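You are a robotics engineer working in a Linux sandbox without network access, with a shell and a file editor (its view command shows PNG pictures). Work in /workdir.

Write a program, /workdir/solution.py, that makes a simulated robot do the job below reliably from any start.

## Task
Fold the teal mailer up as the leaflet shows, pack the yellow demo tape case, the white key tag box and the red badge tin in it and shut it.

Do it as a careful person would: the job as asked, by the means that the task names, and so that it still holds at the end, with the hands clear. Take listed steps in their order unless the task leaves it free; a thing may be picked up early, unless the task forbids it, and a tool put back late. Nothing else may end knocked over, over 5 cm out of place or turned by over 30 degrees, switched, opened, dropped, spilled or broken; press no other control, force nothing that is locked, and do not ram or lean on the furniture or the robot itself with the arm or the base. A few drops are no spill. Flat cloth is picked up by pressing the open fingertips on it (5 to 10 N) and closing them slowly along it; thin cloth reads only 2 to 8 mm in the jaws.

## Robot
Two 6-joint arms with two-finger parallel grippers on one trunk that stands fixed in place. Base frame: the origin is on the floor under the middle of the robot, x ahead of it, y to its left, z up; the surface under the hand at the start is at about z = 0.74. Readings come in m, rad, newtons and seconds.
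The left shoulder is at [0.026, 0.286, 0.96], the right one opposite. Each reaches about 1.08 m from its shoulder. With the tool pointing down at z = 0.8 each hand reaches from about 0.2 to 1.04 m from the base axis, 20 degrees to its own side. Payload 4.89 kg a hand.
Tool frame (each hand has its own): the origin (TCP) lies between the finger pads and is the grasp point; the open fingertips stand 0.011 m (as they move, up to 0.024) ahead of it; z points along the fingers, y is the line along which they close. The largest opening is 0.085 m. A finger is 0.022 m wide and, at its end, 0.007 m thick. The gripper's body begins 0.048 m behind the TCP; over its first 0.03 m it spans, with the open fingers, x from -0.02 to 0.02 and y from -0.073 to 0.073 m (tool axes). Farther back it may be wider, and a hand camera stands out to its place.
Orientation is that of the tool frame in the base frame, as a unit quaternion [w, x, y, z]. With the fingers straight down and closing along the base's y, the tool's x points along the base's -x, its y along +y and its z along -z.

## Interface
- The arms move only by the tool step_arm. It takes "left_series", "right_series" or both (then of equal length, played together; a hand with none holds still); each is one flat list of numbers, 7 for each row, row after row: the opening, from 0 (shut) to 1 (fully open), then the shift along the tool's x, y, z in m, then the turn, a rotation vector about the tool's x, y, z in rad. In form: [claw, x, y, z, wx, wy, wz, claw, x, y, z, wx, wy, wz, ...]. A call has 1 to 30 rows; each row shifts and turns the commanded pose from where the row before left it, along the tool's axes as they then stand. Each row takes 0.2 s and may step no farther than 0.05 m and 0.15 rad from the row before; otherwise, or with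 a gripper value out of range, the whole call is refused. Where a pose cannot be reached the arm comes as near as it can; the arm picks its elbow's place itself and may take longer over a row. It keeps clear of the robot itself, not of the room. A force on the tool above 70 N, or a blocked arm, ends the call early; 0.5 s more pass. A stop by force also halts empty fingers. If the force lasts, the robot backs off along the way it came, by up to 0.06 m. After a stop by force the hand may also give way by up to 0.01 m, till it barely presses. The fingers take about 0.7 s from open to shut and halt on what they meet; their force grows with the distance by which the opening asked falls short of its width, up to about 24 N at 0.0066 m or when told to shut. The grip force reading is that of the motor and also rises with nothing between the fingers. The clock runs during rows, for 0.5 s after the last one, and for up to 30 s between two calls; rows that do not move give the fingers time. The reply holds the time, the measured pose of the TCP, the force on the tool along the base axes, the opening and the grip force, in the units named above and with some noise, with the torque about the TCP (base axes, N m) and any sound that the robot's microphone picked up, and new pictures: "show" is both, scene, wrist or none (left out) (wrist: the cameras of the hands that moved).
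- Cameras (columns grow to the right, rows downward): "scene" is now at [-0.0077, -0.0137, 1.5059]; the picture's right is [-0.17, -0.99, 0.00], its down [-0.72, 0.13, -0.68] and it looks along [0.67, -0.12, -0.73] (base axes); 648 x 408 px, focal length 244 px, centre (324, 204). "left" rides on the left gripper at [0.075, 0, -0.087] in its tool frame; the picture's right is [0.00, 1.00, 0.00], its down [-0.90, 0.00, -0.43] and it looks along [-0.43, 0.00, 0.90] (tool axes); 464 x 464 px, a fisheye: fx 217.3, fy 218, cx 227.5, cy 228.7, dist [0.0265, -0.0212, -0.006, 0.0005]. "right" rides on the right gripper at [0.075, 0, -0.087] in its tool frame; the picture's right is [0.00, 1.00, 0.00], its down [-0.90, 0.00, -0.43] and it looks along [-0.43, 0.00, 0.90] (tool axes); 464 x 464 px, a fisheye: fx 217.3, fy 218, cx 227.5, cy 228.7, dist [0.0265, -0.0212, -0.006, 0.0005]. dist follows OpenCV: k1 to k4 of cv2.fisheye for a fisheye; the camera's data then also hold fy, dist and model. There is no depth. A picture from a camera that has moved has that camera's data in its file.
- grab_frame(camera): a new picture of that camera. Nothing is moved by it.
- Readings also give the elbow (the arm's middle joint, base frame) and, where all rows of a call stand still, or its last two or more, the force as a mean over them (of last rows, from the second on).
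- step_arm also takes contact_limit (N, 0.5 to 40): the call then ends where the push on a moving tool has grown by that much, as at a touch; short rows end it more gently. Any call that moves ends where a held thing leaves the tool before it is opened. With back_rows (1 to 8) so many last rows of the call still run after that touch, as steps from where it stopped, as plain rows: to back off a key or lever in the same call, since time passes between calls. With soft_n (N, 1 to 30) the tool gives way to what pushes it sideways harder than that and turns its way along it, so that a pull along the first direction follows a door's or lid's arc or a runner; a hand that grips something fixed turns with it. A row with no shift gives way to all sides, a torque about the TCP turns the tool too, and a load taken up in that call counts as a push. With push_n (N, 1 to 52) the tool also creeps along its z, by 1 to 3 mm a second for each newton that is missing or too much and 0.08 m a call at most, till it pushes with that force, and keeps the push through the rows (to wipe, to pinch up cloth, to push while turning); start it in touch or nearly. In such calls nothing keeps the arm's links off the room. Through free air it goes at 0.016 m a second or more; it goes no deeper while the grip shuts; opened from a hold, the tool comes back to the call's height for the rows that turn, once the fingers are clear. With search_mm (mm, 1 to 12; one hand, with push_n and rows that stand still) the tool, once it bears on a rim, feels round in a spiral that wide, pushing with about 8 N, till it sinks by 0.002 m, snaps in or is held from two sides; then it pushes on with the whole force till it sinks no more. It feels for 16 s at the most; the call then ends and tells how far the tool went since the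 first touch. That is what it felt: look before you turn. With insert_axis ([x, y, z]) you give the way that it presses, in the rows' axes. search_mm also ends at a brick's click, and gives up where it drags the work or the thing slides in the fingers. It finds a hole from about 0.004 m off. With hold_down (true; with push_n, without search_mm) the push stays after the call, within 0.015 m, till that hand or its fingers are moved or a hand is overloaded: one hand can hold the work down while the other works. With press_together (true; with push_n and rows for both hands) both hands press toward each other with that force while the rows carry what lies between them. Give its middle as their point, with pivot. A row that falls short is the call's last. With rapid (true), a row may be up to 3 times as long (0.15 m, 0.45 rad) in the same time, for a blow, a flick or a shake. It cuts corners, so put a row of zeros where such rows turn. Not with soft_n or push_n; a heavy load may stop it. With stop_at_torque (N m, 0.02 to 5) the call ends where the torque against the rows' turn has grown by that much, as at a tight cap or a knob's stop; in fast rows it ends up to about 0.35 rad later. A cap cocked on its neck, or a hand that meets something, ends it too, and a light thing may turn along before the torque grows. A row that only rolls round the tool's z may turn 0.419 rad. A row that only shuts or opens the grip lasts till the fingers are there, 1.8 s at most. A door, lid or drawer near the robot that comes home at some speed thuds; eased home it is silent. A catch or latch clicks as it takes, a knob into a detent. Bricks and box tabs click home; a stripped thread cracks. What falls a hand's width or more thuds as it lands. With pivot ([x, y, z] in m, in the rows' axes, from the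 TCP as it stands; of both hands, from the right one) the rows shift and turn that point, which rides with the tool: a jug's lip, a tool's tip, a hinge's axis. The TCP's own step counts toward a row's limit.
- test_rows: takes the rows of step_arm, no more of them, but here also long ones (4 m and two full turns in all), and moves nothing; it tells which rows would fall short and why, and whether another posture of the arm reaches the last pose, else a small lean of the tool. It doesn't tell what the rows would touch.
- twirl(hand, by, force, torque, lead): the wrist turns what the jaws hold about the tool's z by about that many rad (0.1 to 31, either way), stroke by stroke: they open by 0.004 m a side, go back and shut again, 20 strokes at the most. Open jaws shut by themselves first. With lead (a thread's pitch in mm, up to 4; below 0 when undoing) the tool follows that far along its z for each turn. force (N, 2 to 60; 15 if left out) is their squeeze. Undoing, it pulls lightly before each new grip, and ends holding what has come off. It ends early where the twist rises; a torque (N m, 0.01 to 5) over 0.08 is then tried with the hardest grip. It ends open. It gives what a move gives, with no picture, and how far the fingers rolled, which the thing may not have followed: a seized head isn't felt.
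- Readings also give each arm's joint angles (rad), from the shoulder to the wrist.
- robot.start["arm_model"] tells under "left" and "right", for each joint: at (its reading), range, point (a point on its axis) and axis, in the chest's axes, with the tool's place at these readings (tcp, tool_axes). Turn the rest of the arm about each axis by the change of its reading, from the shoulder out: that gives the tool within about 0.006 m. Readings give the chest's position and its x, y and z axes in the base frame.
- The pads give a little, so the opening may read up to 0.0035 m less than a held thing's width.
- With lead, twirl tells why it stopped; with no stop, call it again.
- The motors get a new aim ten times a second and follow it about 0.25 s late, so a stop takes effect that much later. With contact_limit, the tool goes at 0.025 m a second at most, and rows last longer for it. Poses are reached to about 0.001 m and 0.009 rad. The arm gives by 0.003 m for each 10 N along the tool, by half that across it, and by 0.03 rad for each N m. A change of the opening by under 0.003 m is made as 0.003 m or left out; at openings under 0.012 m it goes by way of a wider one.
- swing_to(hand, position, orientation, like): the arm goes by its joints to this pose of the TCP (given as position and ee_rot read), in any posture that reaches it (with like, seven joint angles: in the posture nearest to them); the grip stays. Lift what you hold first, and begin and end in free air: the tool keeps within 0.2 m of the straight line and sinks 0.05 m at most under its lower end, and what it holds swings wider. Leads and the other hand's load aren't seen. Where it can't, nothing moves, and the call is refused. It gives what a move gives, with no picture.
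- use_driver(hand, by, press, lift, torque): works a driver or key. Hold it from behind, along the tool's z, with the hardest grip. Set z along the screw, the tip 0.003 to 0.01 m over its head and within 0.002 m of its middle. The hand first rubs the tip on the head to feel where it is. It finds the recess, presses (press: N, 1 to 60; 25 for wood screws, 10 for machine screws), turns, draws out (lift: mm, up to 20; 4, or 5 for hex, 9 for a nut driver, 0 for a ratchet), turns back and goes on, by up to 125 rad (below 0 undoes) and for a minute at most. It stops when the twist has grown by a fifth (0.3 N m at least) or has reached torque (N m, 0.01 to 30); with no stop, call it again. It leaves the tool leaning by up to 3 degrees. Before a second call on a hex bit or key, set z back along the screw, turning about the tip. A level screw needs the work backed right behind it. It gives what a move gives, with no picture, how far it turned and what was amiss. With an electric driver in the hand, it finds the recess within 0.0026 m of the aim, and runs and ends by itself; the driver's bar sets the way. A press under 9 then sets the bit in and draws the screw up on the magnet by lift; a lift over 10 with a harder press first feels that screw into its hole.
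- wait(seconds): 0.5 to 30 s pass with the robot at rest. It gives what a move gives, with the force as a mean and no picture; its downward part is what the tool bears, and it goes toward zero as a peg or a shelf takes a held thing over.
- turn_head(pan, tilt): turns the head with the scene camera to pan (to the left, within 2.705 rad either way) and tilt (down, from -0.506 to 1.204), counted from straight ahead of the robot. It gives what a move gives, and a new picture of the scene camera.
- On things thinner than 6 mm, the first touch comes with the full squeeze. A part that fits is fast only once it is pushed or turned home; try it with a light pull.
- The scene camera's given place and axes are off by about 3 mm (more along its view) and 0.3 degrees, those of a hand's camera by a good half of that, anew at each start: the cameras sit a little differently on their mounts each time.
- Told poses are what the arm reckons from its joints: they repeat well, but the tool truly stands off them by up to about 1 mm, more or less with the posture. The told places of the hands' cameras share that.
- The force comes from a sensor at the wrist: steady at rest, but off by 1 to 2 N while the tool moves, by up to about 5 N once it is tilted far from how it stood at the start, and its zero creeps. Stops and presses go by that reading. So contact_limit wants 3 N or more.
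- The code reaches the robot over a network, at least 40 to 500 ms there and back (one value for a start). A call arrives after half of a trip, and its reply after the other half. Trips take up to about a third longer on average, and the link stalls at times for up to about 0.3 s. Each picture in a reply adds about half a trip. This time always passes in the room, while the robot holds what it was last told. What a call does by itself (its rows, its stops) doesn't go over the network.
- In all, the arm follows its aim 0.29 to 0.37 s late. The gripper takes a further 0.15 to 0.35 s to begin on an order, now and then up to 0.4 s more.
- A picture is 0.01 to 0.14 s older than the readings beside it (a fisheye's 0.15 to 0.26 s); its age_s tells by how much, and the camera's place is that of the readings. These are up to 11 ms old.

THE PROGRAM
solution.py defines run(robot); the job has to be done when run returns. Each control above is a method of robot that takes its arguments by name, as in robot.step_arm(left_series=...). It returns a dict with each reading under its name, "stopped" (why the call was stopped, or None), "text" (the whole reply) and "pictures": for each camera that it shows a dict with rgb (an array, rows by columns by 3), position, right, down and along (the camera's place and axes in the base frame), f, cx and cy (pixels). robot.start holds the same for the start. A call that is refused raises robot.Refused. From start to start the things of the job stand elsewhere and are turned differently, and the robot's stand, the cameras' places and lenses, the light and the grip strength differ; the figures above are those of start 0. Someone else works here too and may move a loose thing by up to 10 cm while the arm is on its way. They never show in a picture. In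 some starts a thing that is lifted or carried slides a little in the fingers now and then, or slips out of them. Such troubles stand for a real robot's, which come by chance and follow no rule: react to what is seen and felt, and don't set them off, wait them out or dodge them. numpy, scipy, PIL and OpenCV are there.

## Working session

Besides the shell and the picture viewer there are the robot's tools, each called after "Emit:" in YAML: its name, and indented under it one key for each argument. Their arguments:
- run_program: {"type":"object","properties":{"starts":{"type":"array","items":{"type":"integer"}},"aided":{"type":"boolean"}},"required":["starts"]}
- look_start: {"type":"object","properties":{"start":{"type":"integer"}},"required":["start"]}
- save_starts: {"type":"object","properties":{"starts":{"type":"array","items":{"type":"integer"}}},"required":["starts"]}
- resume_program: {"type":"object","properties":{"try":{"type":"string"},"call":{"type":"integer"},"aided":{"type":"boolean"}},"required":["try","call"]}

Start 0 reads:
clock: 0.0
left_position: [0.6078, 0.1402, 1.0253]
left_ee_rot: [0.0, 0.0, 1.0, 0.0]
left_contact_force: [0.0, 0.0, 0.0]
left_torque: [0.0, 0.0, 0.0]
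left_finger_gap: 0.0851
left_grip_force: 0.1
left_joint angles: [0.253, 0.29, 0.0, 1.539, 1.829, 1.571, 0.253]
left_elbow: [0.1761, 0.3831, 1.3672]
right_position: [0.6369, -0.3492, 1.0728]
right_ee_rot: [0.0, 0.0, 1.0, 0.0]
right_contact_force: [0.0, 0.0, 0.0]
right_torque: [0.0, 0.0, 0.0]
right_finger_gap: 0.0851
right_grip_force: 0.0
right_joint angles: [-0.11, 0.187, 0.0, 1.546, 1.731, 1.571, -0.11]
right_elbow: [0.139, -0.4221, 1.378]
chest position: [-0.0, -0.0001, 0.96]
chest axes: [[1.0, 0.0, 0.0], [0.0, 1.0, 0.0], [0.0, 0.0, 1.0]]
head pan, tilt: [-0.173, 0.824]
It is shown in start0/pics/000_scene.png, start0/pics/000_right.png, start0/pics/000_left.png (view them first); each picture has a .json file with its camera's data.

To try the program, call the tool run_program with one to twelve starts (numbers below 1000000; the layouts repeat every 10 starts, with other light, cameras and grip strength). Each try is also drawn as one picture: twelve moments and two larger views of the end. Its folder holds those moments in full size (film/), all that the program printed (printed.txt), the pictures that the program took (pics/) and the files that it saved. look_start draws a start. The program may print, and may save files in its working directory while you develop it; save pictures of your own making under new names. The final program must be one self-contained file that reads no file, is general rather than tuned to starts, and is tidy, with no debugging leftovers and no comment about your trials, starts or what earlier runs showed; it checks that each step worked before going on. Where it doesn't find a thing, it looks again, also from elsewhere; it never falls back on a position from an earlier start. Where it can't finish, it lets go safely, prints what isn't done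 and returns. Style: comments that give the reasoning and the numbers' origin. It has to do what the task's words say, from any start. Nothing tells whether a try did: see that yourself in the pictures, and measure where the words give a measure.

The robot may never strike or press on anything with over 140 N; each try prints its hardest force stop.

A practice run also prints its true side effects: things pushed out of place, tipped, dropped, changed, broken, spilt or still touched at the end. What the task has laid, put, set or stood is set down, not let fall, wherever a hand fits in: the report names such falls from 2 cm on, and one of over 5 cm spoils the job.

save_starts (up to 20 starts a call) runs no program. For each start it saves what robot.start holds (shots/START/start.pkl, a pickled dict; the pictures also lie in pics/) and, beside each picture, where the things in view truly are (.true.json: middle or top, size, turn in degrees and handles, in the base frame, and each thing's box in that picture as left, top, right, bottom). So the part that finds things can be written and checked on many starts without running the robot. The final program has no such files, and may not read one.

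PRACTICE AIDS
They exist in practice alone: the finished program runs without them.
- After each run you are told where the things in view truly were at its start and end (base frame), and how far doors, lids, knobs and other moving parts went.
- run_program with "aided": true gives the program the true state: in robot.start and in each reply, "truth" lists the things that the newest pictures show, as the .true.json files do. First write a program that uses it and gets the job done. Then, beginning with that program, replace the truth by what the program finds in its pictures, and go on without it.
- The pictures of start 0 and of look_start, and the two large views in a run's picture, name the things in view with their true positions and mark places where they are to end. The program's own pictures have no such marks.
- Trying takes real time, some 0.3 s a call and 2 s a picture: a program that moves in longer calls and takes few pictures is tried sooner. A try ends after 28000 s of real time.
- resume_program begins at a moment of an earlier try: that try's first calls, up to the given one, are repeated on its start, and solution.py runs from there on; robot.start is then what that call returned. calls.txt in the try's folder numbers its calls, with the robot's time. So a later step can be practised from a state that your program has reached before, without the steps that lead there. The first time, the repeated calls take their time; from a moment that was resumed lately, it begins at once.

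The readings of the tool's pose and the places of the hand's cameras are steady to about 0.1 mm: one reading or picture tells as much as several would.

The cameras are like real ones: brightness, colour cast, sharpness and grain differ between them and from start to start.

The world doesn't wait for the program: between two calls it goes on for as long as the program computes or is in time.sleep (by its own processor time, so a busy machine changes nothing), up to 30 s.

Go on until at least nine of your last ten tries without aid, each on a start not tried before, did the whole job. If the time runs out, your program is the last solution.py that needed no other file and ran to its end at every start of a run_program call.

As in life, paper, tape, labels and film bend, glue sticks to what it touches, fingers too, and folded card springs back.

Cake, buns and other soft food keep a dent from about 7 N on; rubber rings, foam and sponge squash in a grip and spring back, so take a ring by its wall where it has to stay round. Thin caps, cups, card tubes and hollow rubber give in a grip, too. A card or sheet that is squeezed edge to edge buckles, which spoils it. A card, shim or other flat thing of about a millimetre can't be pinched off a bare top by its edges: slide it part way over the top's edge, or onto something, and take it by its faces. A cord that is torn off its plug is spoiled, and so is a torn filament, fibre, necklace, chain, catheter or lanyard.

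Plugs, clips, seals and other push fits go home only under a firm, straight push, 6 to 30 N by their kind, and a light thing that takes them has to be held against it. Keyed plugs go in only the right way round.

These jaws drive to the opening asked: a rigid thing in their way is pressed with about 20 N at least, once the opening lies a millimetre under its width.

```bash
cd /workdir; ls -laR . | head -50; cat start0/pics/*.json; nproc; free -g; python3 -V
```

```text
.:
total 16
drwxr-xr-x  4 agent agent 4096 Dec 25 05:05 .
drwxr-xr-x 22 root  root  4096 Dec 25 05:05 ..
drwxr-xr-x  2 agent agent 4096 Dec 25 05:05 pics
drwxr-xr-x  3 agent agent 4096 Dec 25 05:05 start0

./pics:
total 8
drwxr-xr-x 2 agent agent 4096 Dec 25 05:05 .
drwxr-xr-x 4 agent agent 4096 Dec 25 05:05 ..

./start0:
total 12
drwxr-xr-x 3 agent agent 4096 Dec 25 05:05 .
drwxr-xr-x 4 agent agent 4096 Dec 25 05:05 ..
drwxr-xr-x 2 agent agent 4096 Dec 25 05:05 pics

./start0/pics:
total 1076
drwxr-xr-x 2 agent agent   4096 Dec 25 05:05 .
drwxr-xr-x 3 agent agent   4096 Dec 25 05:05 ..
-rw-r--r-- 1 agent agent    271 Jan  1  1970 000_left.json
-rw-r--r-- 1 agent agent 319835 Jan  1  1970 000_left.png
-rw-r--r-- 1 agent agent    269 Jan  1  1970 000_right.json
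-rw-r--r-- 1 agent agent 323764 Jan  1  1970 000_right.png
-rw-r--r-- 1 agent agent    201 Jan  1  1970 000_scene.json
-rw-r--r-- 1 agent agent 430041 Jan  1  1970 000_scene.png
{"position": [0.5326, 0.1399, 1.1123], "right": [0.0001, 1.0, 0.0006], "down": [0.9024, -0.0003, 0.4309], "along": [0.4309, 0.0005, -0.9024], "f": 217.3, "cx": 227.5, "cy": 228.7, "fy": 218.0, "dist": [0.0265, -0.0212, -0.006, 0.0005], "model": "fisheye", "age_s": 0.216}{"position": [0.5623, -0.3494, 1.1606], "right": [0.001, 1.0, 0.0005], "down": [0.9024, -0.0011, 0.4308], "along": [0.4308, -0.0, -0.9024], "f": 217.3, "cx": 227.5, "cy": 228.7, "fy": 218.0, "dist": [0.0265, -0.0212, -0.006, 0.0005], "model": "fisheye", "age_s": 0.205}{"position": [-0.0077, -0.0137, 1.5059], "right": [-0.1717, -0.9851, 0.0], "down": [-0.7233, 0.1261, -0.6789], "along": [0.6688, -0.1166, -0.7342], "f": 243.8, "cx": 324.0, "cy": 204.0, "age_s": 0.119}2
               total        used        free      shared  buff/cache   available
Mem:               3           0           3           0           0           3
Swap:              0           0           0
Python 3.13.15
```

View /workdir/start0/pics/000_scene.png

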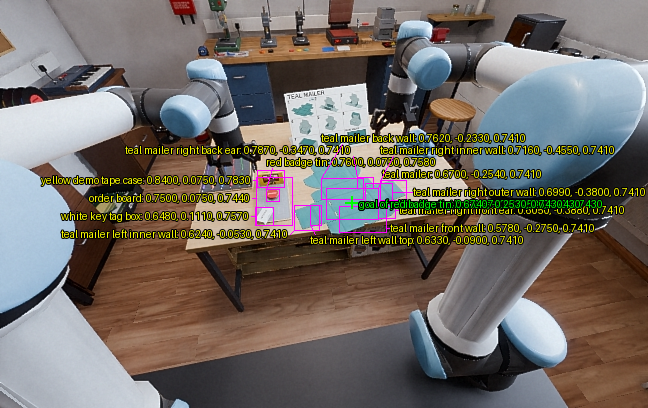

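View /workdir/start0/pics/000_left.png

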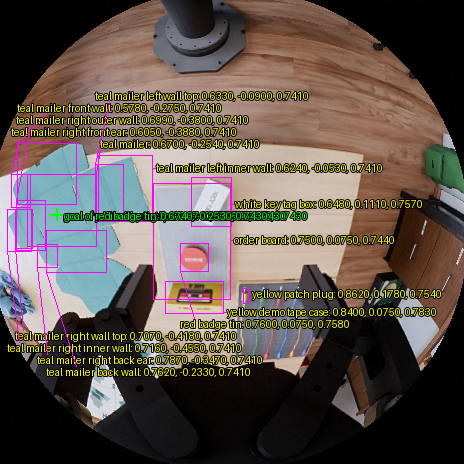

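View /workdir/start0/pics/000_right.png

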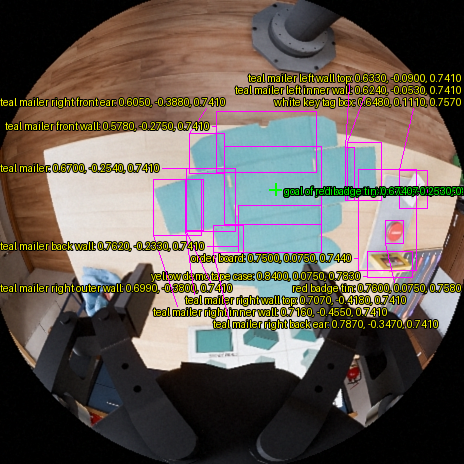

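Emit:
save_starts:
  starts: [0,1,2,3,4,5,6,7,8,9,10,11,12,13,14,15,16,17,18,19]

```text
shots/0: start.pkl, pics/000_scene.true.json, pics/000_right.true.json, pics/000_left.true.json
shots/1: start.pkl, pics/000_scene.true.json, pics/000_right.true.json, pics/000_left.true.json
shots/2: start.pkl, pics/000_scene.true.json, pics/000_right.true.json, pics/000_left.true.json
shots/3: start.pkl, pics/000_scene.true.json, pics/000_right.true.json, pics/000_left.true.json
shots/4: start.pkl, pics/000_scene.true.json, pics/000_right.true.json, pics/000_left.true.json
shots/5: start.pkl, pics/000_scene.true.json, pics/000_right.true.json, pics/000_left.true.json
shots/6: start.pkl, pics/000_scene.true.json, pics/000_right.true.json, pics/000_left.true.json
shots/7: start.pkl, pics/000_scene.true.json, pics/000_right.true.json, pics/000_left.true.json
shots/8: start.pkl, pics/000_scene.true.json, pics/000_right.true.json, pics/000_left.true.json
shots/9: start.pkl, pics/000_scene.true.json, pics/000_right.true.json, pics/000_left.true.json
shots/10: start.pkl, pics/000_scene.true.json, pics/000_right.true.json, pics/000_left.true.json
shots/11: start.pkl, pics/000_scene.true.json, pics/000_right.true.json, pics/000_left.true.json
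shots/12: start.pkl, pics/000_scene.true.json, pics/000_right.true.json, pics/000_left.true.json
shots/13: start.pkl, pics/000_scene.true.json, pics/000_right.true.json, pics/000_left.true.json
shots/14: start.pkl, pics/000_scene.true.json, pics/000_right.true.json, pics/000_left.true.json
shots/15: start.pkl, pics/000_scene.true.json, pics/000_right.true.json, pics/000_left.true.json
shots/16: start.pkl, pics/000_scene.true.json, pics/000_right.true.json, pics/000_left.true.json
shots/17: start.pkl, pics/000_scene.true.json, pics/000_right.true.json, pics/000_left.true.json
shots/18: start.pkl, pics/000_scene.true.json, pics/000_right.true.json, pics/000_left.true.json
shots/19: start.pkl, pics/000_scene.true.json, pics/000_right.true.json, pics/000_left.true.json
```

```bash
cd /workdir; ls shots/0/pics; python3 -c "
import json,pickle
for c in ['scene','right']:
    d=json.load(open(f'shots/0/pics/000_{c}.true.json'))
    print(type(d))
    for t in (d if isinstance(d,list) else d.items()): print(t)
s=pickle.load(open('shots/0/start.pkl','rb'))
for k,v in s.items():
    if k!='pictures': print(k,v)
print({k:{kk:(vv if kk!='rgb' else vv.shape) for kk,vv in v.items()} for k,v in s['pictures'].items()})
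"; pip list 2>/dev/null
```

```text
000_left.json
000_left.png
000_left.true.json
000_right.json
000_right.png
000_right.true.json
000_scene.json
000_scene.png
000_scene.true.json
<class 'dict'>
('time_s', 0.0)
('things', [{'name': 'teal mailer', 'centre': [0.67, -0.254, 0.741], 'size': [0.186, 0.118, 0.003], 'yaw': -77.0, 'tilt': 0, 'foot_top_z': [0.74, 0.743], 'box': [326, 188, 378, 219]}, {'name': 'yellow demo tape case', 'centre': [0.84, 0.075, 0.783], 'size': [0.109, 0.017, 0.069], 'yaw': -90.0, 'tilt': 0, 'foot_top_z': [0.749, 0.818], 'box': [257, 170, 284, 187]}, {'name': 'teal mailer inside', 'top': [0.674, -0.253, 0.743], 'size': [0.142, 0.091], 'yaw': -77.0}, {'name': 'white key tag box', 'centre': [0.648, 0.111, 0.757], 'size': [0.074, 0.04, 0.017], 'yaw': -27.0, 'tilt': 0, 'foot_top_z': [0.749, 0.766], 'box': [255, 207, 273, 225]}, {'name': 'red badge tin', 'centre': [0.76, 0.075, 0.758], 'size': [0.054, 0.054, 0.018], 'yaw': -90.0, 'tilt': 0, 'foot_top_z': [0.749, 0.767], 'box': [266, 189, 279, 201]}, {'name': 'order board', 'centre': [0.75, 0.075, 0.744], 'size': [0.14, 0.26, 0.009], 'yaw': -90.0, 'tilt': 0, 'foot_top_z': [0.74, 0.749], 'box': [256, 177, 292, 225]}, {'name': 'teal mailer right front ear', 'centre': [0.605, -0.388, 0.741], 'handles': [[0.613, -0.407, 0.741]], 'moves': 'turns', 'axis': [-0.98, -0.22, 0.0], 'pivot': [0.597, -0.363, 0.741], 'now': -0.0, 'shut_open': [90.0, 0.0], 'box': [378, 203, 395, 218]}, {'name': 'teal mailer right outer wall', 'centre': [0.699, -0.38, 0.741], 'moves': 'turns', 'axis': [-0.98, -0.22, 0.0], 'pivot': [0.691, -0.345, 0.741], 'now': -0.0, 'shut_open': [90.0, 0.0], 'box': [365, 183, 392, 206]}, {'name': 'teal mailer left inner wall', 'centre': [0.624, -0.053, 0.741], 'handles': [[0.618, -0.027, 0.741]], 'moves':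 'turns', 'axis': [0.98, 0.22, 0.0], 'pivot': [0.632, -0.087, 0.741], 'now': 0.0, 'shut_open': [90.0, 0.0], 'box': [294, 205, 319, 230]}, {'name': 'teal mailer front wall', 'centre': [0.578, -0.275, 0.741], 'moves': 'turns', 'axis': [-0.22, 0.98, 0.0], 'pivot': [0.613, -0.267, 0.741], 'now': 0.0, 'shut_open': [90.0, 0.0], 'box': [339, 206, 386, 232]}, {'name': 'teal mailer right wall top', 'centre': [0.707, -0.418, 0.741], 'moves': 'turns', 'axis': [-0.98, -0.22, 0.0], 'pivot': [0.706, -0.414, 0.741], 'now': 0.0, 'shut_open': [90.0, 0.0]}, {'name': 'teal mailer right inner wall', 'centre': [0.716, -0.455, 0.741], 'handles': [[0.722, -0.482, 0.741]], 'moves': 'turns', 'axis': [-0.98, -0.22, 0.0], 'pivot': [0.708, -0.421, 0.741], 'now': 0.0, 'shut_open': [90.0, 0.0], 'box': [380, 180, 406, 200]}, {'name': 'teal mailer right back ear', 'centre': [0.787, -0.347, 0.741], 'handles': [[0.787, -0.368, 0.741]], 'moves': 'turns', 'axis': [-0.98, -0.22, 0.0], 'pivot': [0.783, -0.321, 0.741], 'now': 0.0, 'shut_open': [90.0, 0.0], 'box': [357, 177, 373, 188]}, {'name': 'teal mailer left wall top', 'centre': [0.633, -0.09, 0.741], 'moves': 'turns', 'axis': [0.98, 0.22, 0.0], 'pivot': [0.634, -0.094, 0.741], 'now': 0.0, 'shut_open': [90.0, 0.0], 'box': [310, 205, 321, 225]}, {'name': 'teal mailer back wall', 'centre': [0.762, -0.233, 0.741], 'moves': 'turns', 'axis': [0.22, -0.98, 0.0], 'pivot': [0.728, -0.241, 0.741], 'now': -0.0, 'shut_open': [90.0, 0.0], 'box': [321, 178, 363, 199]}, {'name': 'yellow patch plug', 'centre': [0.862, 0.178, 0.754], 'size': [0.011, 0.011, 0.046], 'yaw': -90.0, 'tilt': 90, 'foot_top_z': [0.748, 0.761]}])
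<class 'dict'>
('time_s', 0.0)
('things', [{'name': 'teal mailer', 'centre': [0.67, -0.254, 0.741], 'size': [0.186, 0.118, 0.003], 'yaw': -77.0, 'tilt': 0, 'foot_top_z': [0.74, 0.743], 'box': [224, 146, 321, 224]}, {'name': 'yellow demo tape case', 'centre': [0.84, 0.075, 0.783], 'size': [0.109, 0.017, 0.069], 'yaw': -90.0, 'tilt': 0, 'foot_top_z': [0.749, 0.818], 'box': [367, 251, 412, 277]}, {'name': 'teal mailer inside', 'top': [0.674, -0.253, 0.743], 'size': [0.142, 0.091], 'yaw': -77.0}, {'name': 'white key tag box', 'centre': [0.648, 0.111, 0.757], 'size': [0.074, 0.04, 0.017], 'yaw': -27.0, 'tilt': 0, 'foot_top_z': [0.749, 0.766], 'box': [399, 170, 427, 208]}, {'name': 'red badge tin', 'centre': [0.76, 0.075, 0.758], 'size': [0.054, 0.054, 0.018], 'yaw': -90.0, 'tilt': 0, 'foot_top_z': [0.749, 0.767], 'box': [385, 220, 403, 243]}, {'name': 'order board', 'centre': [0.75, 0.075, 0.744], 'size': [0.14, 0.26, 0.009], 'yaw': -90.0, 'tilt': 0, 'foot_top_z': [0.74, 0.749], 'box': [358, 169, 416, 270]}, {'name': 'teal mailer right front ear', 'centre': [0.605, -0.388, 0.741], 'handles': [[0.613, -0.407, 0.741]], 'moves': 'turns', 'axis': [-0.98, -0.22, 0.0], 'pivot': [0.597, -0.363, 0.741], 'now': -0.0, 'shut_open': [90.0, 0.0], 'box': [189, 133, 224, 173]}, {'name': 'teal mailer right outer wall', 'centre': [0.699, -0.38, 0.741], 'moves': 'turns', 'axis': [-0.98, -0.22, 0.0], 'pivot': [0.691, -0.345, 0.741], 'now': -0.0, 'shut_open': [90.0, 0.0], 'box': [186, 168, 235, 231]}, {'name': 'teal mailer left inner wall', 'centre': [0.624, -0.053, 0.741], 'handles': [[0.618, -0.027, 0.741]], 'moves': 'turns', 'axis': [0.98, 0.22, 0.0], 'pivot': [0.632, -0.087, 0.741], 'now': 0.0, 'shut_open': [90.0, 0.0], 'box': [347, 142, 381, 200]}, {'name': 'teal mailer front wall', 'centre':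 [0.578, -0.275, 0.741], 'moves': 'turns', 'axis': [-0.22, 0.98, 0.0], 'pivot': [0.613, -0.267, 0.741], 'now': 0.0, 'shut_open': [90.0, 0.0], 'box': [216, 111, 316, 172]}, {'name': 'teal mailer right wall top', 'centre': [0.707, -0.418, 0.741], 'moves': 'turns', 'axis': [-0.98, -0.22, 0.0], 'pivot': [0.706, -0.414, 0.741], 'now': 0.0, 'shut_open': [90.0, 0.0], 'box': [185, 179, 203, 230]}, {'name': 'teal mailer right inner wall', 'centre': [0.716, -0.455, 0.741], 'handles': [[0.722, -0.482, 0.741]], 'moves': 'turns', 'axis': [-0.98, -0.22, 0.0], 'pivot': [0.708, -0.421, 0.741], 'now': 0.0, 'shut_open': [90.0, 0.0], 'box': [153, 179, 201, 235]}, {'name': 'teal mailer right back ear', 'centre': [0.787, -0.347, 0.741], 'handles': [[0.787, -0.368, 0.741]], 'moves': 'turns', 'axis': [-0.98, -0.22, 0.0], 'pivot': [0.783, -0.321, 0.741], 'now': 0.0, 'shut_open': [90.0, 0.0], 'box': [213, 225, 243, 252]}, {'name': 'teal mailer left wall top', 'centre': [0.633, -0.09, 0.741], 'moves': 'turns', 'axis': [0.98, 0.22, 0.0], 'pivot': [0.634, -0.094, 0.741], 'now': 0.0, 'shut_open': [90.0, 0.0], 'box': [345, 147, 354, 200]}, {'name': 'teal mailer back wall', 'centre': [0.762, -0.233, 0.741], 'moves': 'turns', 'axis': [0.22, -0.98, 0.0], 'pivot': [0.728, -0.241, 0.741], 'now': -0.0, 'shut_open': [90.0, 0.0], 'box': [238, 205, 321, 252]}, {'name': 'yellow patch plug', 'centre': [0.862, 0.178, 0.754], 'size': [0.011, 0.011, 0.046], 'yaw': -90.0, 'tilt': 90, 'foot_top_z': [0.748, 0.761]}])
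stopped None
text clock: 0.0
left_position: [0.6078, 0.1402, 1.0253]
left_ee_rot: [0.0, 0.0, 1.0, 0.0]
left_contact_force: [0.0, 0.0, 0.0]
left_torque: [0.0, 0.0, 0.0]
left_finger_gap: 0.0851
left_grip_force: 0.1
left_joint angles: [0.253, 0.29, 0.0, 1.539, 1.829, 1.571, 0.253]
left_elbow: [0.1761, 0.3831, 1.3672]
right_position: [0.6369, -0.3492, 1.0728]
right_ee_rot: [0.0, 0.0, 1.0, 0.0]
right_contact_force: [0.0, 0.0, 0.0]
right_torque: [0.0, 0.0, 0.0]
right_finger_gap: 0.0851
right_grip_force: 0.0
right_joint angles: [-0.11, 0.187, 0.0, 1.546, 1.731, 1.571, -0.11]
right_elbow: [0.139, -0.4221, 1.378]
chest position: [-0.0, -0.0001, 0.96]
chest axes: [[1.0, 0.0, 0.0], [0.0, 1.0, 0.0], [0.0, 0.0, 1.0]]
head pan, tilt: [-0.173, 0.824]
clock 0.0
left_position [0.6078, 0.1402, 1.0253]
left_ee_rot [0.0, 0.0, 1.0, 0.0]
left_contact_force [0.0, 0.0, 0.0]
left_torque [0.0, 0.0, 0.0]
left_finger_gap 0.0851
left_grip_force 0.1
left_joint angles [0.253, 0.29, 0.0, 1.539, 1.829, 1.571, 0.253]
left_elbow [0.1761, 0.3831, 1.3672]
right_position [0.6369, -0.3492, 1.0728]
right_ee_rot [0.0, 0.0, 1.0, 0.0]
right_contact_force [0.0, 0.0, 0.0]
right_torque [0.0, 0.0, 0.0]
right_finger_gap 0.0851
right_grip_force 0.0
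right_joint angles [-0.11, 0.187, 0.0, 1.546, 1.731, 1.571, -0.11]
right_elbow [0.139, -0.4221, 1.378]
chest position [-0.0, -0.0001, 0.96]
chest axes [[1.0, 0.0, 0.0], [0.0, 1.0, 0.0], [0.0, 0.0, 1.0]]
head pan, tilt [-0.173, 0.824]
arm_model {'left': {'at': [0.25255, 0.28938, 0.0, 1.5399, 1.82945, 1.57062, 0.25272], 'range': [[-2.96706, 2.96706], [-1.65806, 1.95477], [0.0, 0.0], [0.03491, 2.86234], [-1.15192, 4.76475], [-2.96706, 2.96706], [-3.05433, 3.05433]], 'point': [[0.06, 0.42, 0.0], [0.0255, 0.2864, 0.0], [0.0255, 0.2864, 0.0], [0.1757, 0.3829, 0.4073], [0.5426, 0.2882, 0.3071], [0.5109, 0.1652, 0.3071], [0.6077, 0.1402, 0.2071]], 'axis': [[0.0, 0.0, -1.0], [0.2499, 0.9683, 0.0], [0.0, 0.0, 0.0], [0.2499, 0.9683, 0.0], [-0.2499, -0.9683, 0.0], [0.9683, -0.2499, 0.0001], [0.0, 0.0002, 1.0]], 'slides': [False, False, False, False, False, False, False], 'tcp': [0.6077, 0.1402, 0.0651], 'tool_axes': [[-1.0, -0.0001, 0.0], [-0.0001, 1.0, -0.0002], [0.0, -0.0002, -1.0]]}, 'right': {'at': [-0.11048, 0.18623, 0.0, 1.54584, 1.73189, 1.57115, -0.10961], 'range': [[-2.96706, 2.96706], [-1.65806, 1.95477], [0.0, 0.0], [0.03491, 2.86234], [-1.15192, 4.76475], [-2.96706, 2.96706], [-3.05433, 3.05433]], 'point': [[0.06, -0.42, 0.0], [0.0752, -0.2828, 0.0], [0.0752, -0.2828, 0.0], [0.139, -0.4217, 0.4177], [0.5235, -0.4644, 0.3547], [0.5375, -0.3381, 0.3547], [0.6369, -0.3492, 0.2547]], 'axis': [[0.0, 0.0, 1.0], [0.1102, 0.9939, 0.0], [0.0, 0.0, 0.0], [0.1102, 0.9939, 0.0], [-0.1102, -0.9939, 0.0], [-0.9939, 0.1102, 0.0001], [-0.0001, -0.0003, -1.0]], 'slides': [False, False, False, False, False, False, False], 'tcp': [0.6369, -0.3492, 0.1127], 'tool_axes': [[-1.0, 0.0009, 0.0001], [0.0009, 1.0, -0.0003], [-0.0001, -0.0003, -1.0]]}}
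{'scene': {'position': array([-0.0077, -0.0137,  1.5059]), 'right': array([-0.1717, -0.9851,  0.    ]), 'down': array([-0.7233,  0.1261, -0.6789]), 'along': array([ 0.6688, -0.1166, -0.7342]), 'f': 243.8, 'cx': 324.0, 'cy': 204.0, 'age_s': 0.119, 'rgb': (408, 648, 3)}, 'right': {'position': array([ 0.5623, -0.3494,  1.1606]), 'right': array([1.e-03, 1.e+00, 5.e-04]), 'down': array([ 0.9024, -0.0011,  0.4308]), 'along': array([ 0.4308, -0.    , -0.9024]), 'f': 217.3, 'cx': 227.5, 'cy': 228.7, 'fy': 218.0, 'dist': array([ 0.0265, -0.0212, -0.006 ,  0.0005]), 'model': 'fisheye', 'age_s': 0.205, 'rgb': (464, 464, 3)}, 'left': {'position': array([0.5326, 0.1399, 1.1123]), 'right': array([1.e-04, 1.e+00, 6.e-04]), 'down': array([ 9.024e-01, -3.000e-04,  4.309e-01]), 'along': array([ 4.309e-01,  5.000e-04, -9.024e-01]), 'f': 217.3, 'cx': 227.5, 'cy': 228.7, 'fy': 218.0, 'dist': array([ 0.0265, -0.0212, -0.006 ,  0.0005]), 'model': 'fisheye', 'age_s': 0.216, 'rgb': (464, 464, 3)}}
```

View /workdir/shots/0/pics/000_scene.png

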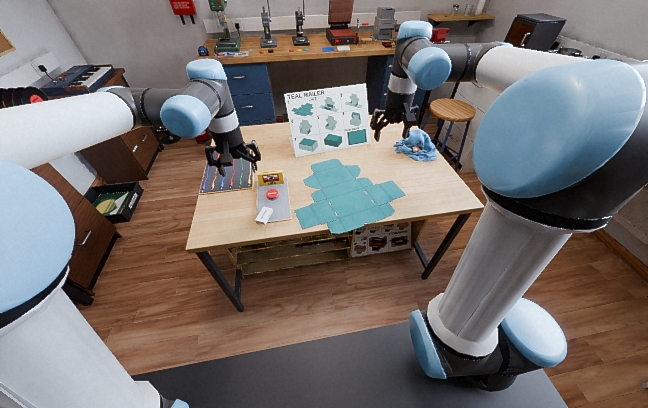

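View /workdir/shots/0/pics/000_right.png

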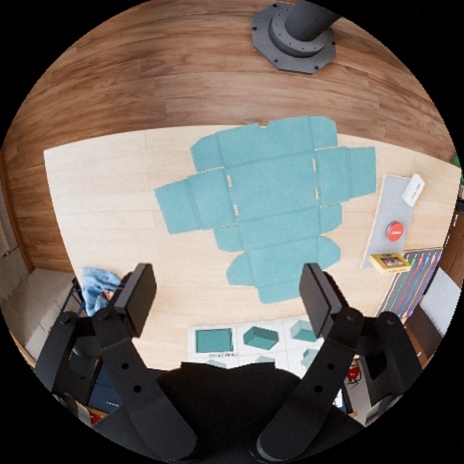

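```bash
cd /workdir; python3 -c "
import json,pickle
for s in range(20):
    T={}
    for c in ['scene','right','left']:
        d=json.load(open(f'shots/{s}/pics/000_{c}.true.json'))
        for t in d['things']: T[t['name']]=t
    print('=====',s)
    st=pickle.load(open(f'shots/{s}/start.pkl','rb'))
    print(st['left_position'],st['right_position'],st['chest position'],st['head pan, tilt'],st['pictures']['scene']['f'])
    for n,t in T.items():
        if 'moves' in t: continue
        print('  ',n,t.get('centre',t.get('top')),t.get('size'),t.get('yaw'),t.get('tilt'))
" | head -230
python3 -c "
from PIL import Image
W=Image.new('RGB',(1600,1500))
for s in range(10):
    im=Image.open(f'/workdir/shots/{s}/pics/000_scene.png').crop((150,60,500,280)).resize((533,335),Image.LANCZOS)
    W.paste(im,((s%3)*533,(s//3)*340))
W.save('/workdir/pics/all_scene.png')
"
```

```text
===== 0
[0.6078, 0.1402, 1.0253] [0.6369, -0.3492, 1.0728] [-0.0, -0.0001, 0.96] [-0.173, 0.824] 243.8
   teal mailer [0.67, -0.254, 0.741] [0.186, 0.118, 0.003] -77.0 0
   yellow demo tape case [0.84, 0.075, 0.783] [0.109, 0.017, 0.069] -90.0 0
   teal mailer inside [0.674, -0.253, 0.743] [0.142, 0.091] -77.0 None
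   white key tag box [0.648, 0.111, 0.757] [0.074, 0.04, 0.017] -27.0 0
   red badge tin [0.76, 0.075, 0.758] [0.054, 0.054, 0.018] -90.0 0
   order board [0.75, 0.075, 0.744] [0.14, 0.26, 0.009] -90.0 0
   yellow patch plug [0.862, 0.178, 0.754] [0.011, 0.011, 0.046] -90.0 90
===== 1
[0.5516, 0.0996, 1.059] [0.6244, -0.4149, 1.0575] [0.0002, -0.0001, 0.9599] [-0.12, 0.757] 271.6
   teal mailer [0.788, -0.257, 0.741] [0.186, 0.118, 0.003] -115.0 0
   yellow demo tape case [0.89, 0.075, 0.783] [0.109, 0.017, 0.069] -90.0 0
   teal mailer inside [0.792, -0.258, 0.743] [0.142, 0.091] -115.0 None
   white key tag box [0.707, 0.029, 0.757] [0.074, 0.04, 0.017] 59.0 0
   red badge tin [0.81, 0.075, 0.758] [0.054, 0.054, 0.018] -90.0 0
   order board [0.8, 0.075, 0.744] [0.14, 0.26, 0.009] -90.0 0
===== 2
[0.5251, 0.1972, 1.0225] [0.6599, -0.3298, 1.0047] [-0.0001, 0.0, 0.96] [-0.243, 0.805] 305.2
   teal mailer [0.652, -0.195, 0.741] [0.186, 0.118, 0.003] -114.0 0
   yellow demo tape case [0.74, 0.125, 0.783] [0.109, 0.017, 0.069] -90.0 0
   teal mailer inside [0.655, -0.197, 0.743] [0.142, 0.091] -114.0 None
   white key tag box [0.556, 0.08, 0.757] [0.074, 0.04, 0.017] 178.0 0
   red badge tin [0.66, 0.125, 0.758] [0.054, 0.054, 0.018] -90.0 0
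   order board [0.65, 0.125, 0.744] [0.14, 0.26, 0.009] -90.0 0
===== 3
[0.6626, 0.2502, 0.9833] [0.6286, -0.313, 1.0793] [0.0001, 0.0001, 0.96] [-0.117, 0.878] 308.7
   teal mailer [0.672, -0.256, 0.741] [0.186, 0.118, 0.003] -108.0 0
   yellow demo tape case [0.733, 0.123, 0.783] [0.109, 0.017, 0.069] -89.0 0
   teal mailer inside [0.676, -0.257, 0.743] [0.142, 0.091] -108.0 None
   white key tag box [0.554, 0.165, 0.757] [0.074, 0.04, 0.017] -14.0 0
   red badge tin [0.653, 0.122, 0.758] [0.054, 0.054, 0.018] -89.0 0
   green patch plug [0.762, 0.268, 0.754] [0.011, 0.011, 0.046] -90.0 90
   yellow patch plug [0.762, 0.228, 0.754] [0.011, 0.011, 0.046] -90.0 90
   red patch plug [0.762, 0.308, 0.754] [0.011, 0.011, 0.046] -90.0 90
   blue patch plug [0.762, 0.348, 0.754] [0.011, 0.011, 0.046] -90.0 90
   order board [0.643, 0.121, 0.744] [0.14, 0.26, 0.009] -89.0 0
   orange patch plug [0.762, 0.388, 0.754] [0.011, 0.011, 0.046] -90.0 90
   purple patch plug [0.762, 0.428, 0.754] [0.011, 0.011, 0.046] -90.0 90
   green patch lead [0.895, 0.268, 0.752] None None None
   yellow patch lead [0.895, 0.228, 0.752] None None None
   red patch lead [0.895, 0.308, 0.752] None None None
   patch lead board [0.895, 0.328, 0.744] [0.235, 0.33, 0.009] -90.0 0
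===== 4
[0.5312, 0.1791, 1.064] [0.6436, -0.3384, 0.9999] [0.0001, -0.0001, 0.96] [-0.117, 0.798] 298.9
   teal mailer [0.774, -0.175, 0.741] [0.186, 0.118, 0.003] -131.0 0
   yellow demo tape case [0.89, 0.125, 0.783] [0.109, 0.017, 0.069] -90.0 0
   teal mailer inside [0.777, -0.177, 0.743] [0.142, 0.091] -131.0 None
   white key tag box [0.689, 0.08, 0.757] [0.074, 0.04, 0.017] -114.0 0
   red badge tin [0.81, 0.125, 0.758] [0.054, 0.054, 0.018] -90.0 0
   order board [0.8, 0.125, 0.744] [0.14, 0.26, 0.009] -90.0 0
===== 5
[0.6508, 0.2609, 1.0689] [0.6712, -0.3977, 1.0701] [-0.0, -0.0001, 0.9603] [-0.016, 0.747] 278.0
   teal mailer [0.738, -0.207, 0.741] [0.186, 0.118, 0.003] -96.0 0
   yellow demo tape case [0.89, 0.125, 0.783] [0.109, 0.017, 0.069] -90.0 0
   teal mailer inside [0.742, -0.208, 0.743] [0.142, 0.091] -96.0 None
   white key tag box [0.689, 0.133, 0.757] [0.074, 0.04, 0.017] 85.0 0
   red badge tin [0.81, 0.125, 0.758] [0.054, 0.054, 0.018] -90.0 0
   order board [0.8, 0.125, 0.744] [0.14, 0.26, 0.009] -90.0 0
   green patch plug [0.912, 0.268, 0.754] [0.011, 0.011, 0.046] -90.0 90
   yellow patch plug [0.912, 0.228, 0.754] [0.011, 0.011, 0.046] -90.0 90
   red patch plug [0.912, 0.308, 0.754] [0.011, 0.011, 0.046] -90.0 90
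===== 6
[0.6649, 0.2845, 1.034] [0.6619, -0.209, 0.992] [0.0, 0.0001, 0.9601] [-0.063, 0.899] 310.8
   teal mailer [0.582, -0.121, 0.741] [0.186, 0.118, 0.003] -76.0 0
   yellow demo tape case [0.74, 0.225, 0.783] [0.109, 0.017, 0.069] -90.0 0
   teal mailer inside [0.586, -0.12, 0.743] [0.142, 0.091] -76.0 None
   white key tag box [0.547, 0.192, 0.757] [0.074, 0.04, 0.017] -73.0 0
   red badge tin [0.66, 0.225, 0.758] [0.054, 0.054, 0.018] -90.0 0
   order board [0.65, 0.225, 0.744] [0.14, 0.26, 0.009] -90.0 0
   yellow patch plug [0.762, 0.328, 0.754] [0.011, 0.011, 0.046] -90.0 90
   green patch plug [0.762, 0.368, 0.754] [0.011, 0.011, 0.046] -90.0 90
===== 7
[0.4973, 0.2593, 1.0703] [0.5943, -0.2117, 1.0262] [-0.0001, 0.0001, 0.96] [0.058, 0.785] 332.6
   teal mailer [0.726, -0.141, 0.741] [0.186, 0.118, 0.003] -103.0 0
   yellow demo tape case [0.89, 0.175, 0.783] [0.109, 0.017, 0.069] -90.0 0
   teal mailer inside [0.73, -0.142, 0.743] [0.142, 0.091] -103.0 None
   white key tag box [0.68, 0.166, 0.757] [0.074, 0.04, 0.017] 101.0 0
   red badge tin [0.81, 0.175, 0.758] [0.054, 0.054, 0.018] -90.0 0
===== 8
[0.7045, 0.3701, 0.9755] [0.5466, -0.1237, 0.9866] [0.0, -0.0001, 0.9601] [0.052, 0.838] 289.8
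   teal mailer [0.663, -0.054, 0.741] [0.186, 0.118, 0.003] -106.0 0
   yellow demo tape case [0.79, 0.275, 0.783] [0.109, 0.017, 0.069] -90.0 0
   teal mailer inside [0.667, -0.055, 0.743] [0.142, 0.091] -106.0 None
   white key tag box [0.599, 0.318, 0.757] [0.074, 0.04, 0.017] -57.0 0
   red badge tin [0.71, 0.275, 0.758] [0.054, 0.054, 0.018] -90.0 0
   yellow patch plug [0.812, 0.378, 0.754] [0.011, 0.011, 0.046] -90.0 90
   order board [0.7, 0.275, 0.744] [0.14, 0.26, 0.009] -90.0 0
   green patch plug [0.812, 0.418, 0.754] [0.011, 0.011, 0.046] -90.0 90
   red patch plug [0.812, 0.458, 0.754] [0.011, 0.011, 0.046] -90.0 90
   blue patch plug [0.812, 0.498, 0.754] [0.011, 0.011, 0.046] -90.0 90
   orange patch plug [0.812, 0.538, 0.754] [0.011, 0.011, 0.046] -90.0 90
===== 9
[0.5373, 0.1596, 1.0595] [0.6075, -0.3386, 0.9773] [-0.0001, -0.0002, 0.9602] [-0.042, 0.78] 270.2
   teal mailer [0.707, -0.2, 0.741] [0.186, 0.118, 0.003] -78.0 0
   yellow demo tape case [0.875, 0.123, 0.783] [0.109, 0.017, 0.069] -89.0 0
   teal mailer inside [0.711, -0.199, 0.743] [0.142, 0.091] -78.0 None
   white key tag box [0.69, 0.075, 0.757] [0.074, 0.04, 0.017] 152.0 0
   red badge tin [0.795, 0.121, 0.758] [0.054, 0.054, 0.018] -89.0 0
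===== 10
[0.5475, 0.1197, 1.0091] [0.643, -0.4192, 1.0403] [-0.0, 0.0001, 0.96] [0.131, 0.66] 331.2
   teal mailer [0.67, -0.254, 0.741] [0.186, 0.118, 0.003] -77.0 0
   yellow demo tape case [0.84, 0.075, 0.783] [0.109, 0.017, 0.069] -90.0 0
   teal mailer inside [0.674, -0.253, 0.743] [0.142, 0.091] -77.0 None
   white key tag box [0.648, 0.111, 0.757] [0.074, 0.04, 0.017] -27.0 0
   red badge tin [0.76, 0.075, 0.758] [0.054, 0.054, 0.018] -90.0 0
   order board [0.75, 0.075, 0.744] [0.14, 0.26, 0.009] -90.0 0
===== 11
[0.5481, 0.12, 1.0287] [0.6928, -0.3217, 1.0343] [0.0, -0.0001, 0.9599] [-0.106, 0.756] 265.3
   teal mailer [0.788, -0.257, 0.741] [0.186, 0.118, 0.003] -115.0 0
   yellow demo tape case [0.89, 0.075, 0.783] [0.109, 0.017, 0.069] -90.0 0
   teal mailer inside [0.792, -0.258, 0.743] [0.142, 0.091] -115.0 None
   white key tag box [0.707, 0.029, 0.757] [0.074, 0.04, 0.017] 59.0 0
   red badge tin [0.81, 0.075, 0.758] [0.054, 0.054, 0.018] -90.0 0
   order board [0.8, 0.075, 0.744] [0.14, 0.26, 0.009] -90.0 0
===== 12
[0.6, 0.1448, 1.0621] [0.6888, -0.3031, 1.0249] [0.0, 0.0001, 0.96] [-0.178, 0.89] 271.0
   teal mailer [0.652, -0.195, 0.741] [0.186, 0.118, 0.003] -114.0 0
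   yellow demo tape case [0.74, 0.125, 0.783] [0.109, 0.017, 0.069] -90.0 0
   teal mailer inside [0.655, -0.197, 0.743] [0.142, 0.091] -114.0 None
   white key tag box [0.556, 0.08, 0.757] [0.074, 0.04, 0.017] 178.0 0
   red badge tin [0.66, 0.125, 0.758] [0.054, 0.054, 0.018] -90.0 0
   order board [0.65, 0.125, 0.744] [0.14, 0.26, 0.009] -90.0 0
===== 13
[0.5287, 0.187, 1.0248] [0.5652, -0.338, 1.0381] [-0.0, -0.0, 0.9599] [-0.138, 0.88] 290.4
   teal mailer [0.672, -0.256, 0.741] [0.186, 0.118, 0.003] -108.0 0
   yellow demo tape case [0.733, 0.123, 0.783] [0.109, 0.017, 0.069] -89.0 0
   teal mailer inside [0.676, -0.257, 0.743] [0.142, 0.091] -108.0 None
   white key tag box [0.554, 0.165, 0.757] [0.074, 0.04, 0.017] -14.0 0
   red badge tin [0.653, 0.122, 0.758] [0.054, 0.054, 0.018] -89.0 0
   order board [0.643, 0.121, 0.744] [0.14, 0.26, 0.009] -89.0 0
   yellow patch plug [0.762, 0.228, 0.754] [0.011, 0.011, 0.046] -90.0 90
   green patch plug [0.762, 0.268, 0.754] [0.011, 0.011, 0.046] -90.0 90
===== 14
[0.5418, 0.1423, 0.9989] [0.6227, -0.3629, 0.9802] [0.0, -0.0001, 0.9599] [0.005, 0.757] 255.8
   teal mailer [0.774, -0.175, 0.741] [0.186, 0.118, 0.003] -131.0 0
   yellow demo tape case [0.89, 0.125, 0.783] [0.109, 0.017, 0.069] -90.0 0
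   teal mailer inside [0.777, -0.177, 0.743] [0.142, 0.091] -131.0 None
   white key tag box [0.689, 0.08, 0.757] [0.074, 0.04, 0.017] -114.0 0
   red badge tin [0.81, 0.125, 0.758] [0.054, 0.054, 0.018] -90.0 0
   order board [0.8, 0.125, 0.744] [0.14, 0.26, 0.009] -90.0 0
===== 15
[0.601, 0.2312, 1.0697] [0.5262, -0.3208, 0.9978] [-0.0, 0.0004, 0.9601] [-0.065, 0.75] 274.8
   teal mailer [0.738, -0.207, 0.741] [0.186, 0.118, 0.003] -96.0 0
   yellow demo tape case [0.89, 0.125, 0.783] [0.109, 0.017, 0.069] -90.0 0
   teal mailer inside [0.742, -0.208, 0.743] [0.142, 0.091] -96.0 None
   white key tag box [0.689, 0.133, 0.757] [0.074, 0.04, 0.017] 85.0 0
   red badge tin [0.81, 0.125, 0.758] [0.054, 0.054, 0.018] -90.0 0
   order board [0.8, 0.125, 0.744] [0.14, 0.26, 0.009] -90.0 0
===== 16
[0.5957, 0.2936, 1.026] [0.6045, -0.22, 1.0392] [0.0, 0.0, 0.9598] [-0.052, 0.892] 262.6
   teal mailer [0.582, -0.121, 0.741] [0.186, 0.118, 0.003] -76.0 0
   yellow demo tape case [0.74, 0.225, 0.783] [0.109, 0.017, 0.069] -90.0 0
   teal mailer inside [0.586, -0.12, 0.743] [0.142, 0.091] -76.0 None
   white key tag box [0.547, 0.192, 0.757] [0.074, 0.04, 0.017] -73.0 0
   red badge tin [0.66, 0.225, 0.758] [0.054, 0.054, 0.018] -90.0 0
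   order board [0.65, 0.225, 0.744] [0.14, 0.26, 0.009] -90.0 0
   yellow patch plug [0.762, 0.328, 0.754] [0.011, 0.011, 0.046] -90.0 90
   green patch plug [0.762, 0.368, 0.754] [0.011, 0.011, 0.046] -90.0 90
   red patch plug [0.762, 0.408, 0.754] [0.011, 0.011, 0.046] -90.0 90
===== 17
[0.5852, 0.1959, 1.0686] [0.5267, -0.1912, 1.0295] [0.0001, 0.0, 0.9599] [0.087, 0.785] 251.7
   teal mailer [0.726, -0.141, 0.741] [0.186, 0.118, 0.003] -103.0 0
   yellow demo tape case [0.89, 0.175, 0.783] [0.109, 0.017, 0.069] -90.0 0
   teal mailer inside [0.73, -0.142, 0.743] [0.142, 0.091] -103.0 None
   white key tag box [0.68, 0.166, 0.757] [0.074, 0.04, 0.017] 101.0 0
   red badge tin [0.81, 0.175, 0.758] [0.054, 0.054, 0.018] -90.0 0
   order board [0.8, 0.175, 0.744] [0.14, 0.26, 0.009] -90.0 0
===== 18
[0.613, 0.4805, 1.0815] [0.6272, -0.1241, 1.0142] [0.0, 0.0002, 0.96] [0.127, 0.822] 266.9
   teal mailer [0.663, -0.054, 0.741] [0.186, 0.118, 0.003] -106.0 0
   yellow demo tape case [0.79, 0.275, 0.783] [0.109, 0.017, 0.069] -90.0 0
   teal mailer inside [0.667, -0.055, 0.743] [0.142, 0.091] -106.0 None
   white key tag box [0.599, 0.318, 0.757] [0.074, 0.04, 0.017] -57.0 0
   red badge tin [0.71, 0.275, 0.758] [0.054, 0.054, 0.018] -90.0 0
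===== 19
[0.543, 0.1384, 1.0428] [0.5267, -0.3252, 1.0053] [-0.0001, -0.0001, 0.9598] [-0.168, 0.808] 323.2
   teal mailer [0.707, -0.2, 0.741] [0.186, 0.118, 0.003] -78.0 0
   yellow demo tape case [0.875, 0.123, 0.783] [0.109, 0.017, 0.069] -89.0 0
   teal mailer inside [0.711, -0.199, 0.743] [0.142, 0.091] -78.0 None
   white key tag box [0.69, 0.075, 0.757] [0.074, 0.04, 0.017] 152.0 0
   red badge tin [0.795, 0.121, 0.758] [0.054, 0.054, 0.018] -89.0 0
   order board [0.785, 0.121, 0.744] [0.14, 0.26, 0.009] -89.0 0
```

View /workdir/pics/all_scene.png

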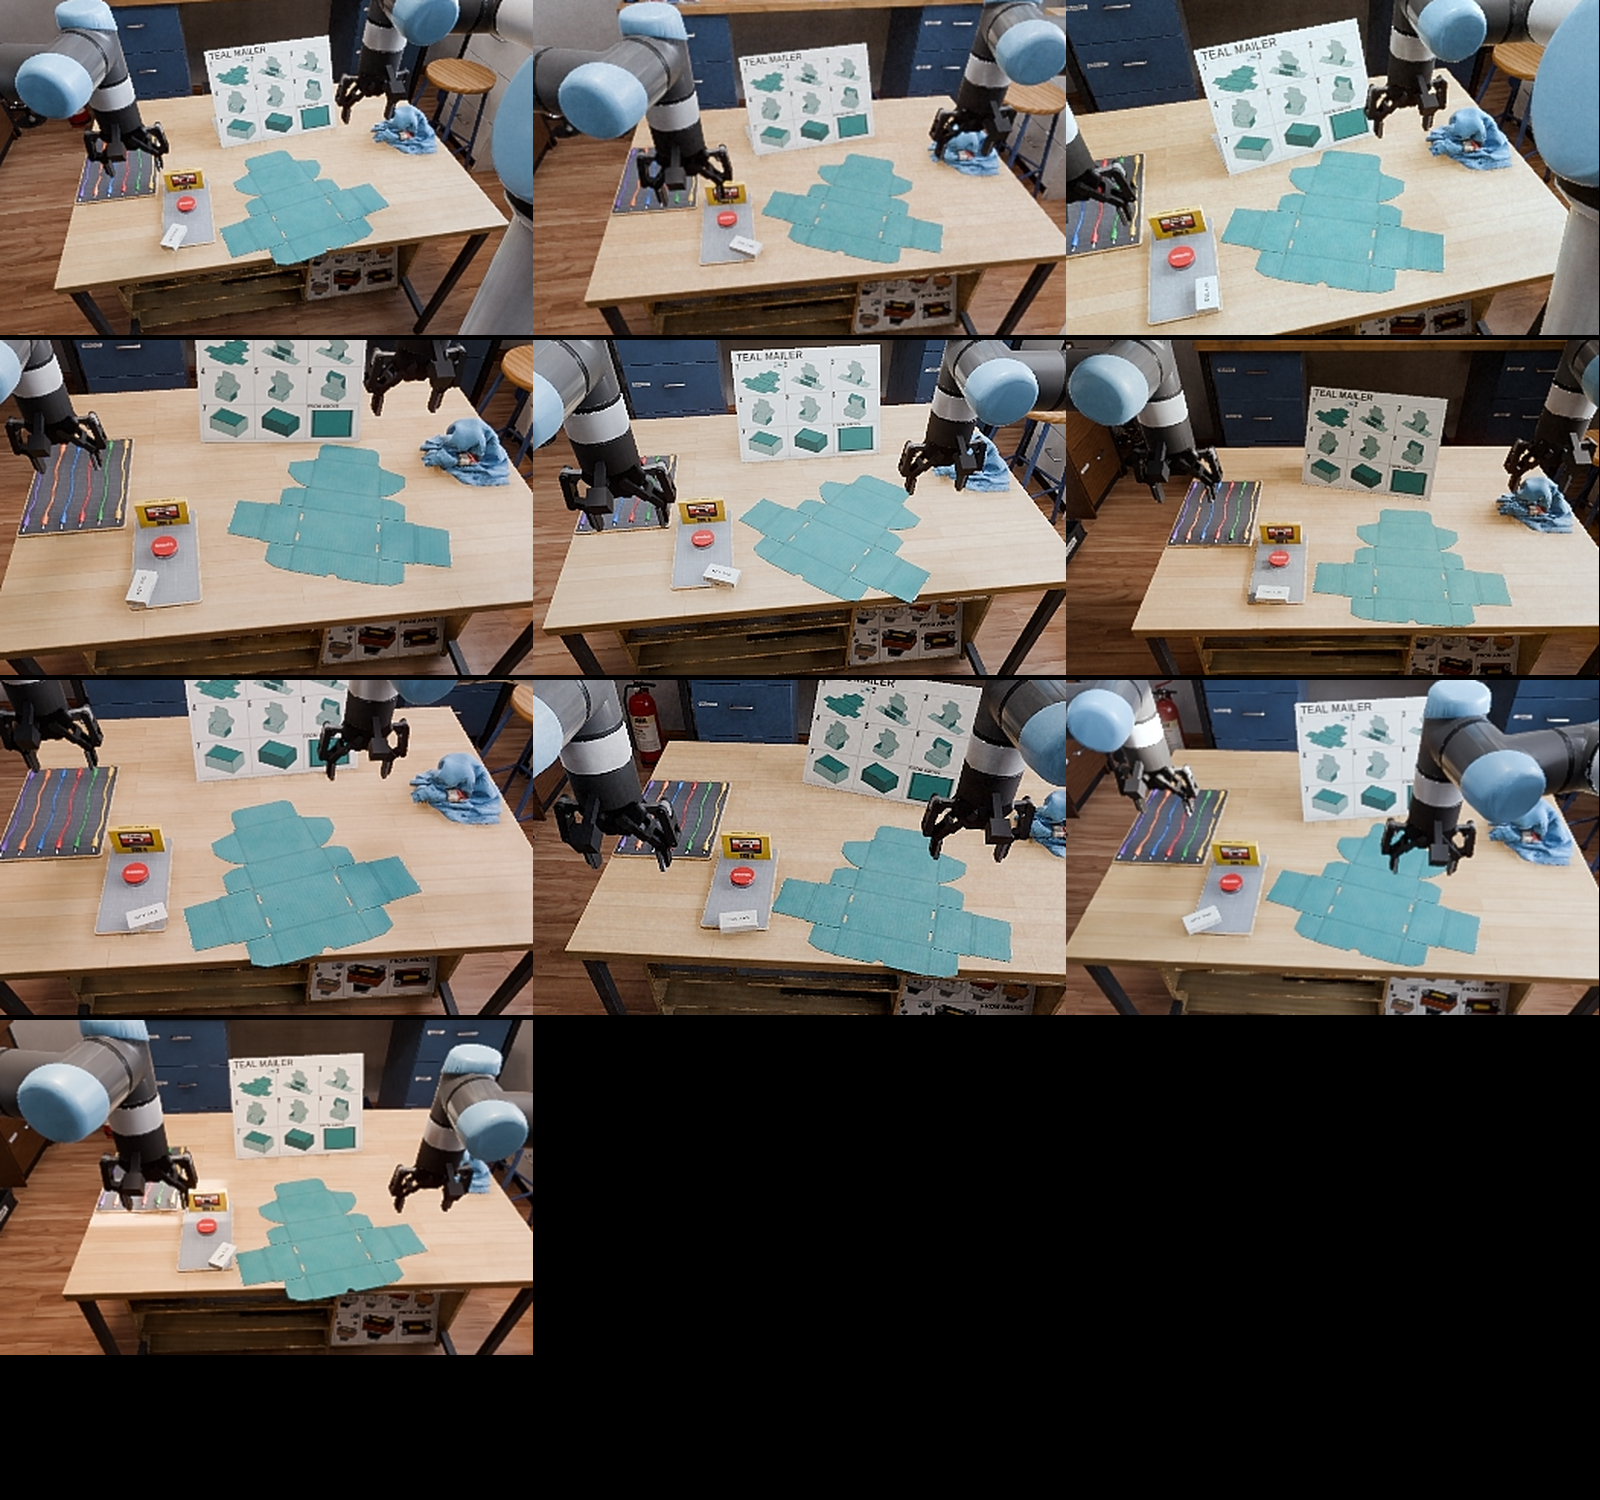

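```bash
cd /workdir; cat > solution.py <<'EOF'
import numpy as np, pickle, os
from scipy.spatial.transform import Rotation as Rot

def R_of(q): return Rot.from_quat([q[1],q[2],q[3],q[0]]).as_matrix()
def q_of(R):
    q=Rot.from_matrix(R).as_quat(); return [float(q[3]),float(q[0]),float(q[1]),float(q[2])]
DOWN=np.array([[-1,0,0],[0,1,0],[0,0,-1.]])
def rz(a): return Rot.from_euler('z',a,degrees=True).as_matrix()
def ry(a): return Rot.from_euler('y',a,degrees=True).as_matrix()

def run(robot):
    print(os.getcwd(), os.listdir('.'))
    last=robot.start
    def go(h,p,R,g=1.0,show=None):
        nonlocal last
        p0=np.array(last[h+'_position']);R0=R_of(last[h+'_ee_rot'])
        rv=Rot.from_matrix(R0.T@R).as_rotvec()
        n=int(max(1,np.ceil(np.linalg.norm(p-p0)/0.045),np.ceil(np.linalg.norm(rv)/0.14)))
        rows=[];Rc=R0
        for i in range(n):
            rows+= [g,*(Rc.T@(p-p0)/n),*(rv/n)]
            Rc=Rc@Rot.from_rotvec(rv/n).as_matrix()
        kw={h+'_series':[float(x) for x in rows]}
        last=robot.step_arm(**kw)
        print(h,p,last[h+'_position'],last['stopped'])
    T={}
    def pic(c):
        r=robot.grab_frame(camera=c)
        for t in r.get('truth',[]): T[t['name']]=t
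        return r
    print(robot.start.get('truth'))
    go('right',np.array([0.70,-0.24,0.95]),DOWN)
    r=pic('right'); print(r['text']); print(r.keys())
    go('right',np.array([0.70,-0.24,0.86]),rz(13)@ry(25)@DOWN)
    pic('right')
    go('right',np.array([0.88,-0.2,0.86]),rz(13)@ry(25)@DOWN)
    pic('right')
    go('right',np.array([0.90,-0.19,0.93]),rz(0)@ry(-30)@DOWN)
    pic('right')
    go('right',np.array([0.96,-0.19,0.90]),rz(0)@ry(-40)@DOWN)
    pic('right')
    go('right',np.array([0.62,-0.25,0.82]),rz(13)@ry(25)@DOWN)
    pic('right')
    go('right',np.array([0.74,-0.42,0.82]),rz(13)@ry(25)@DOWN)
    pic('right')
    go('right',np.array([0.70,-0.42,1.0]),DOWN,g=0)
    pic('right')
    pic('scene')
    for t in T.values(): print(t)
EOF
```

```text
(no output)
```

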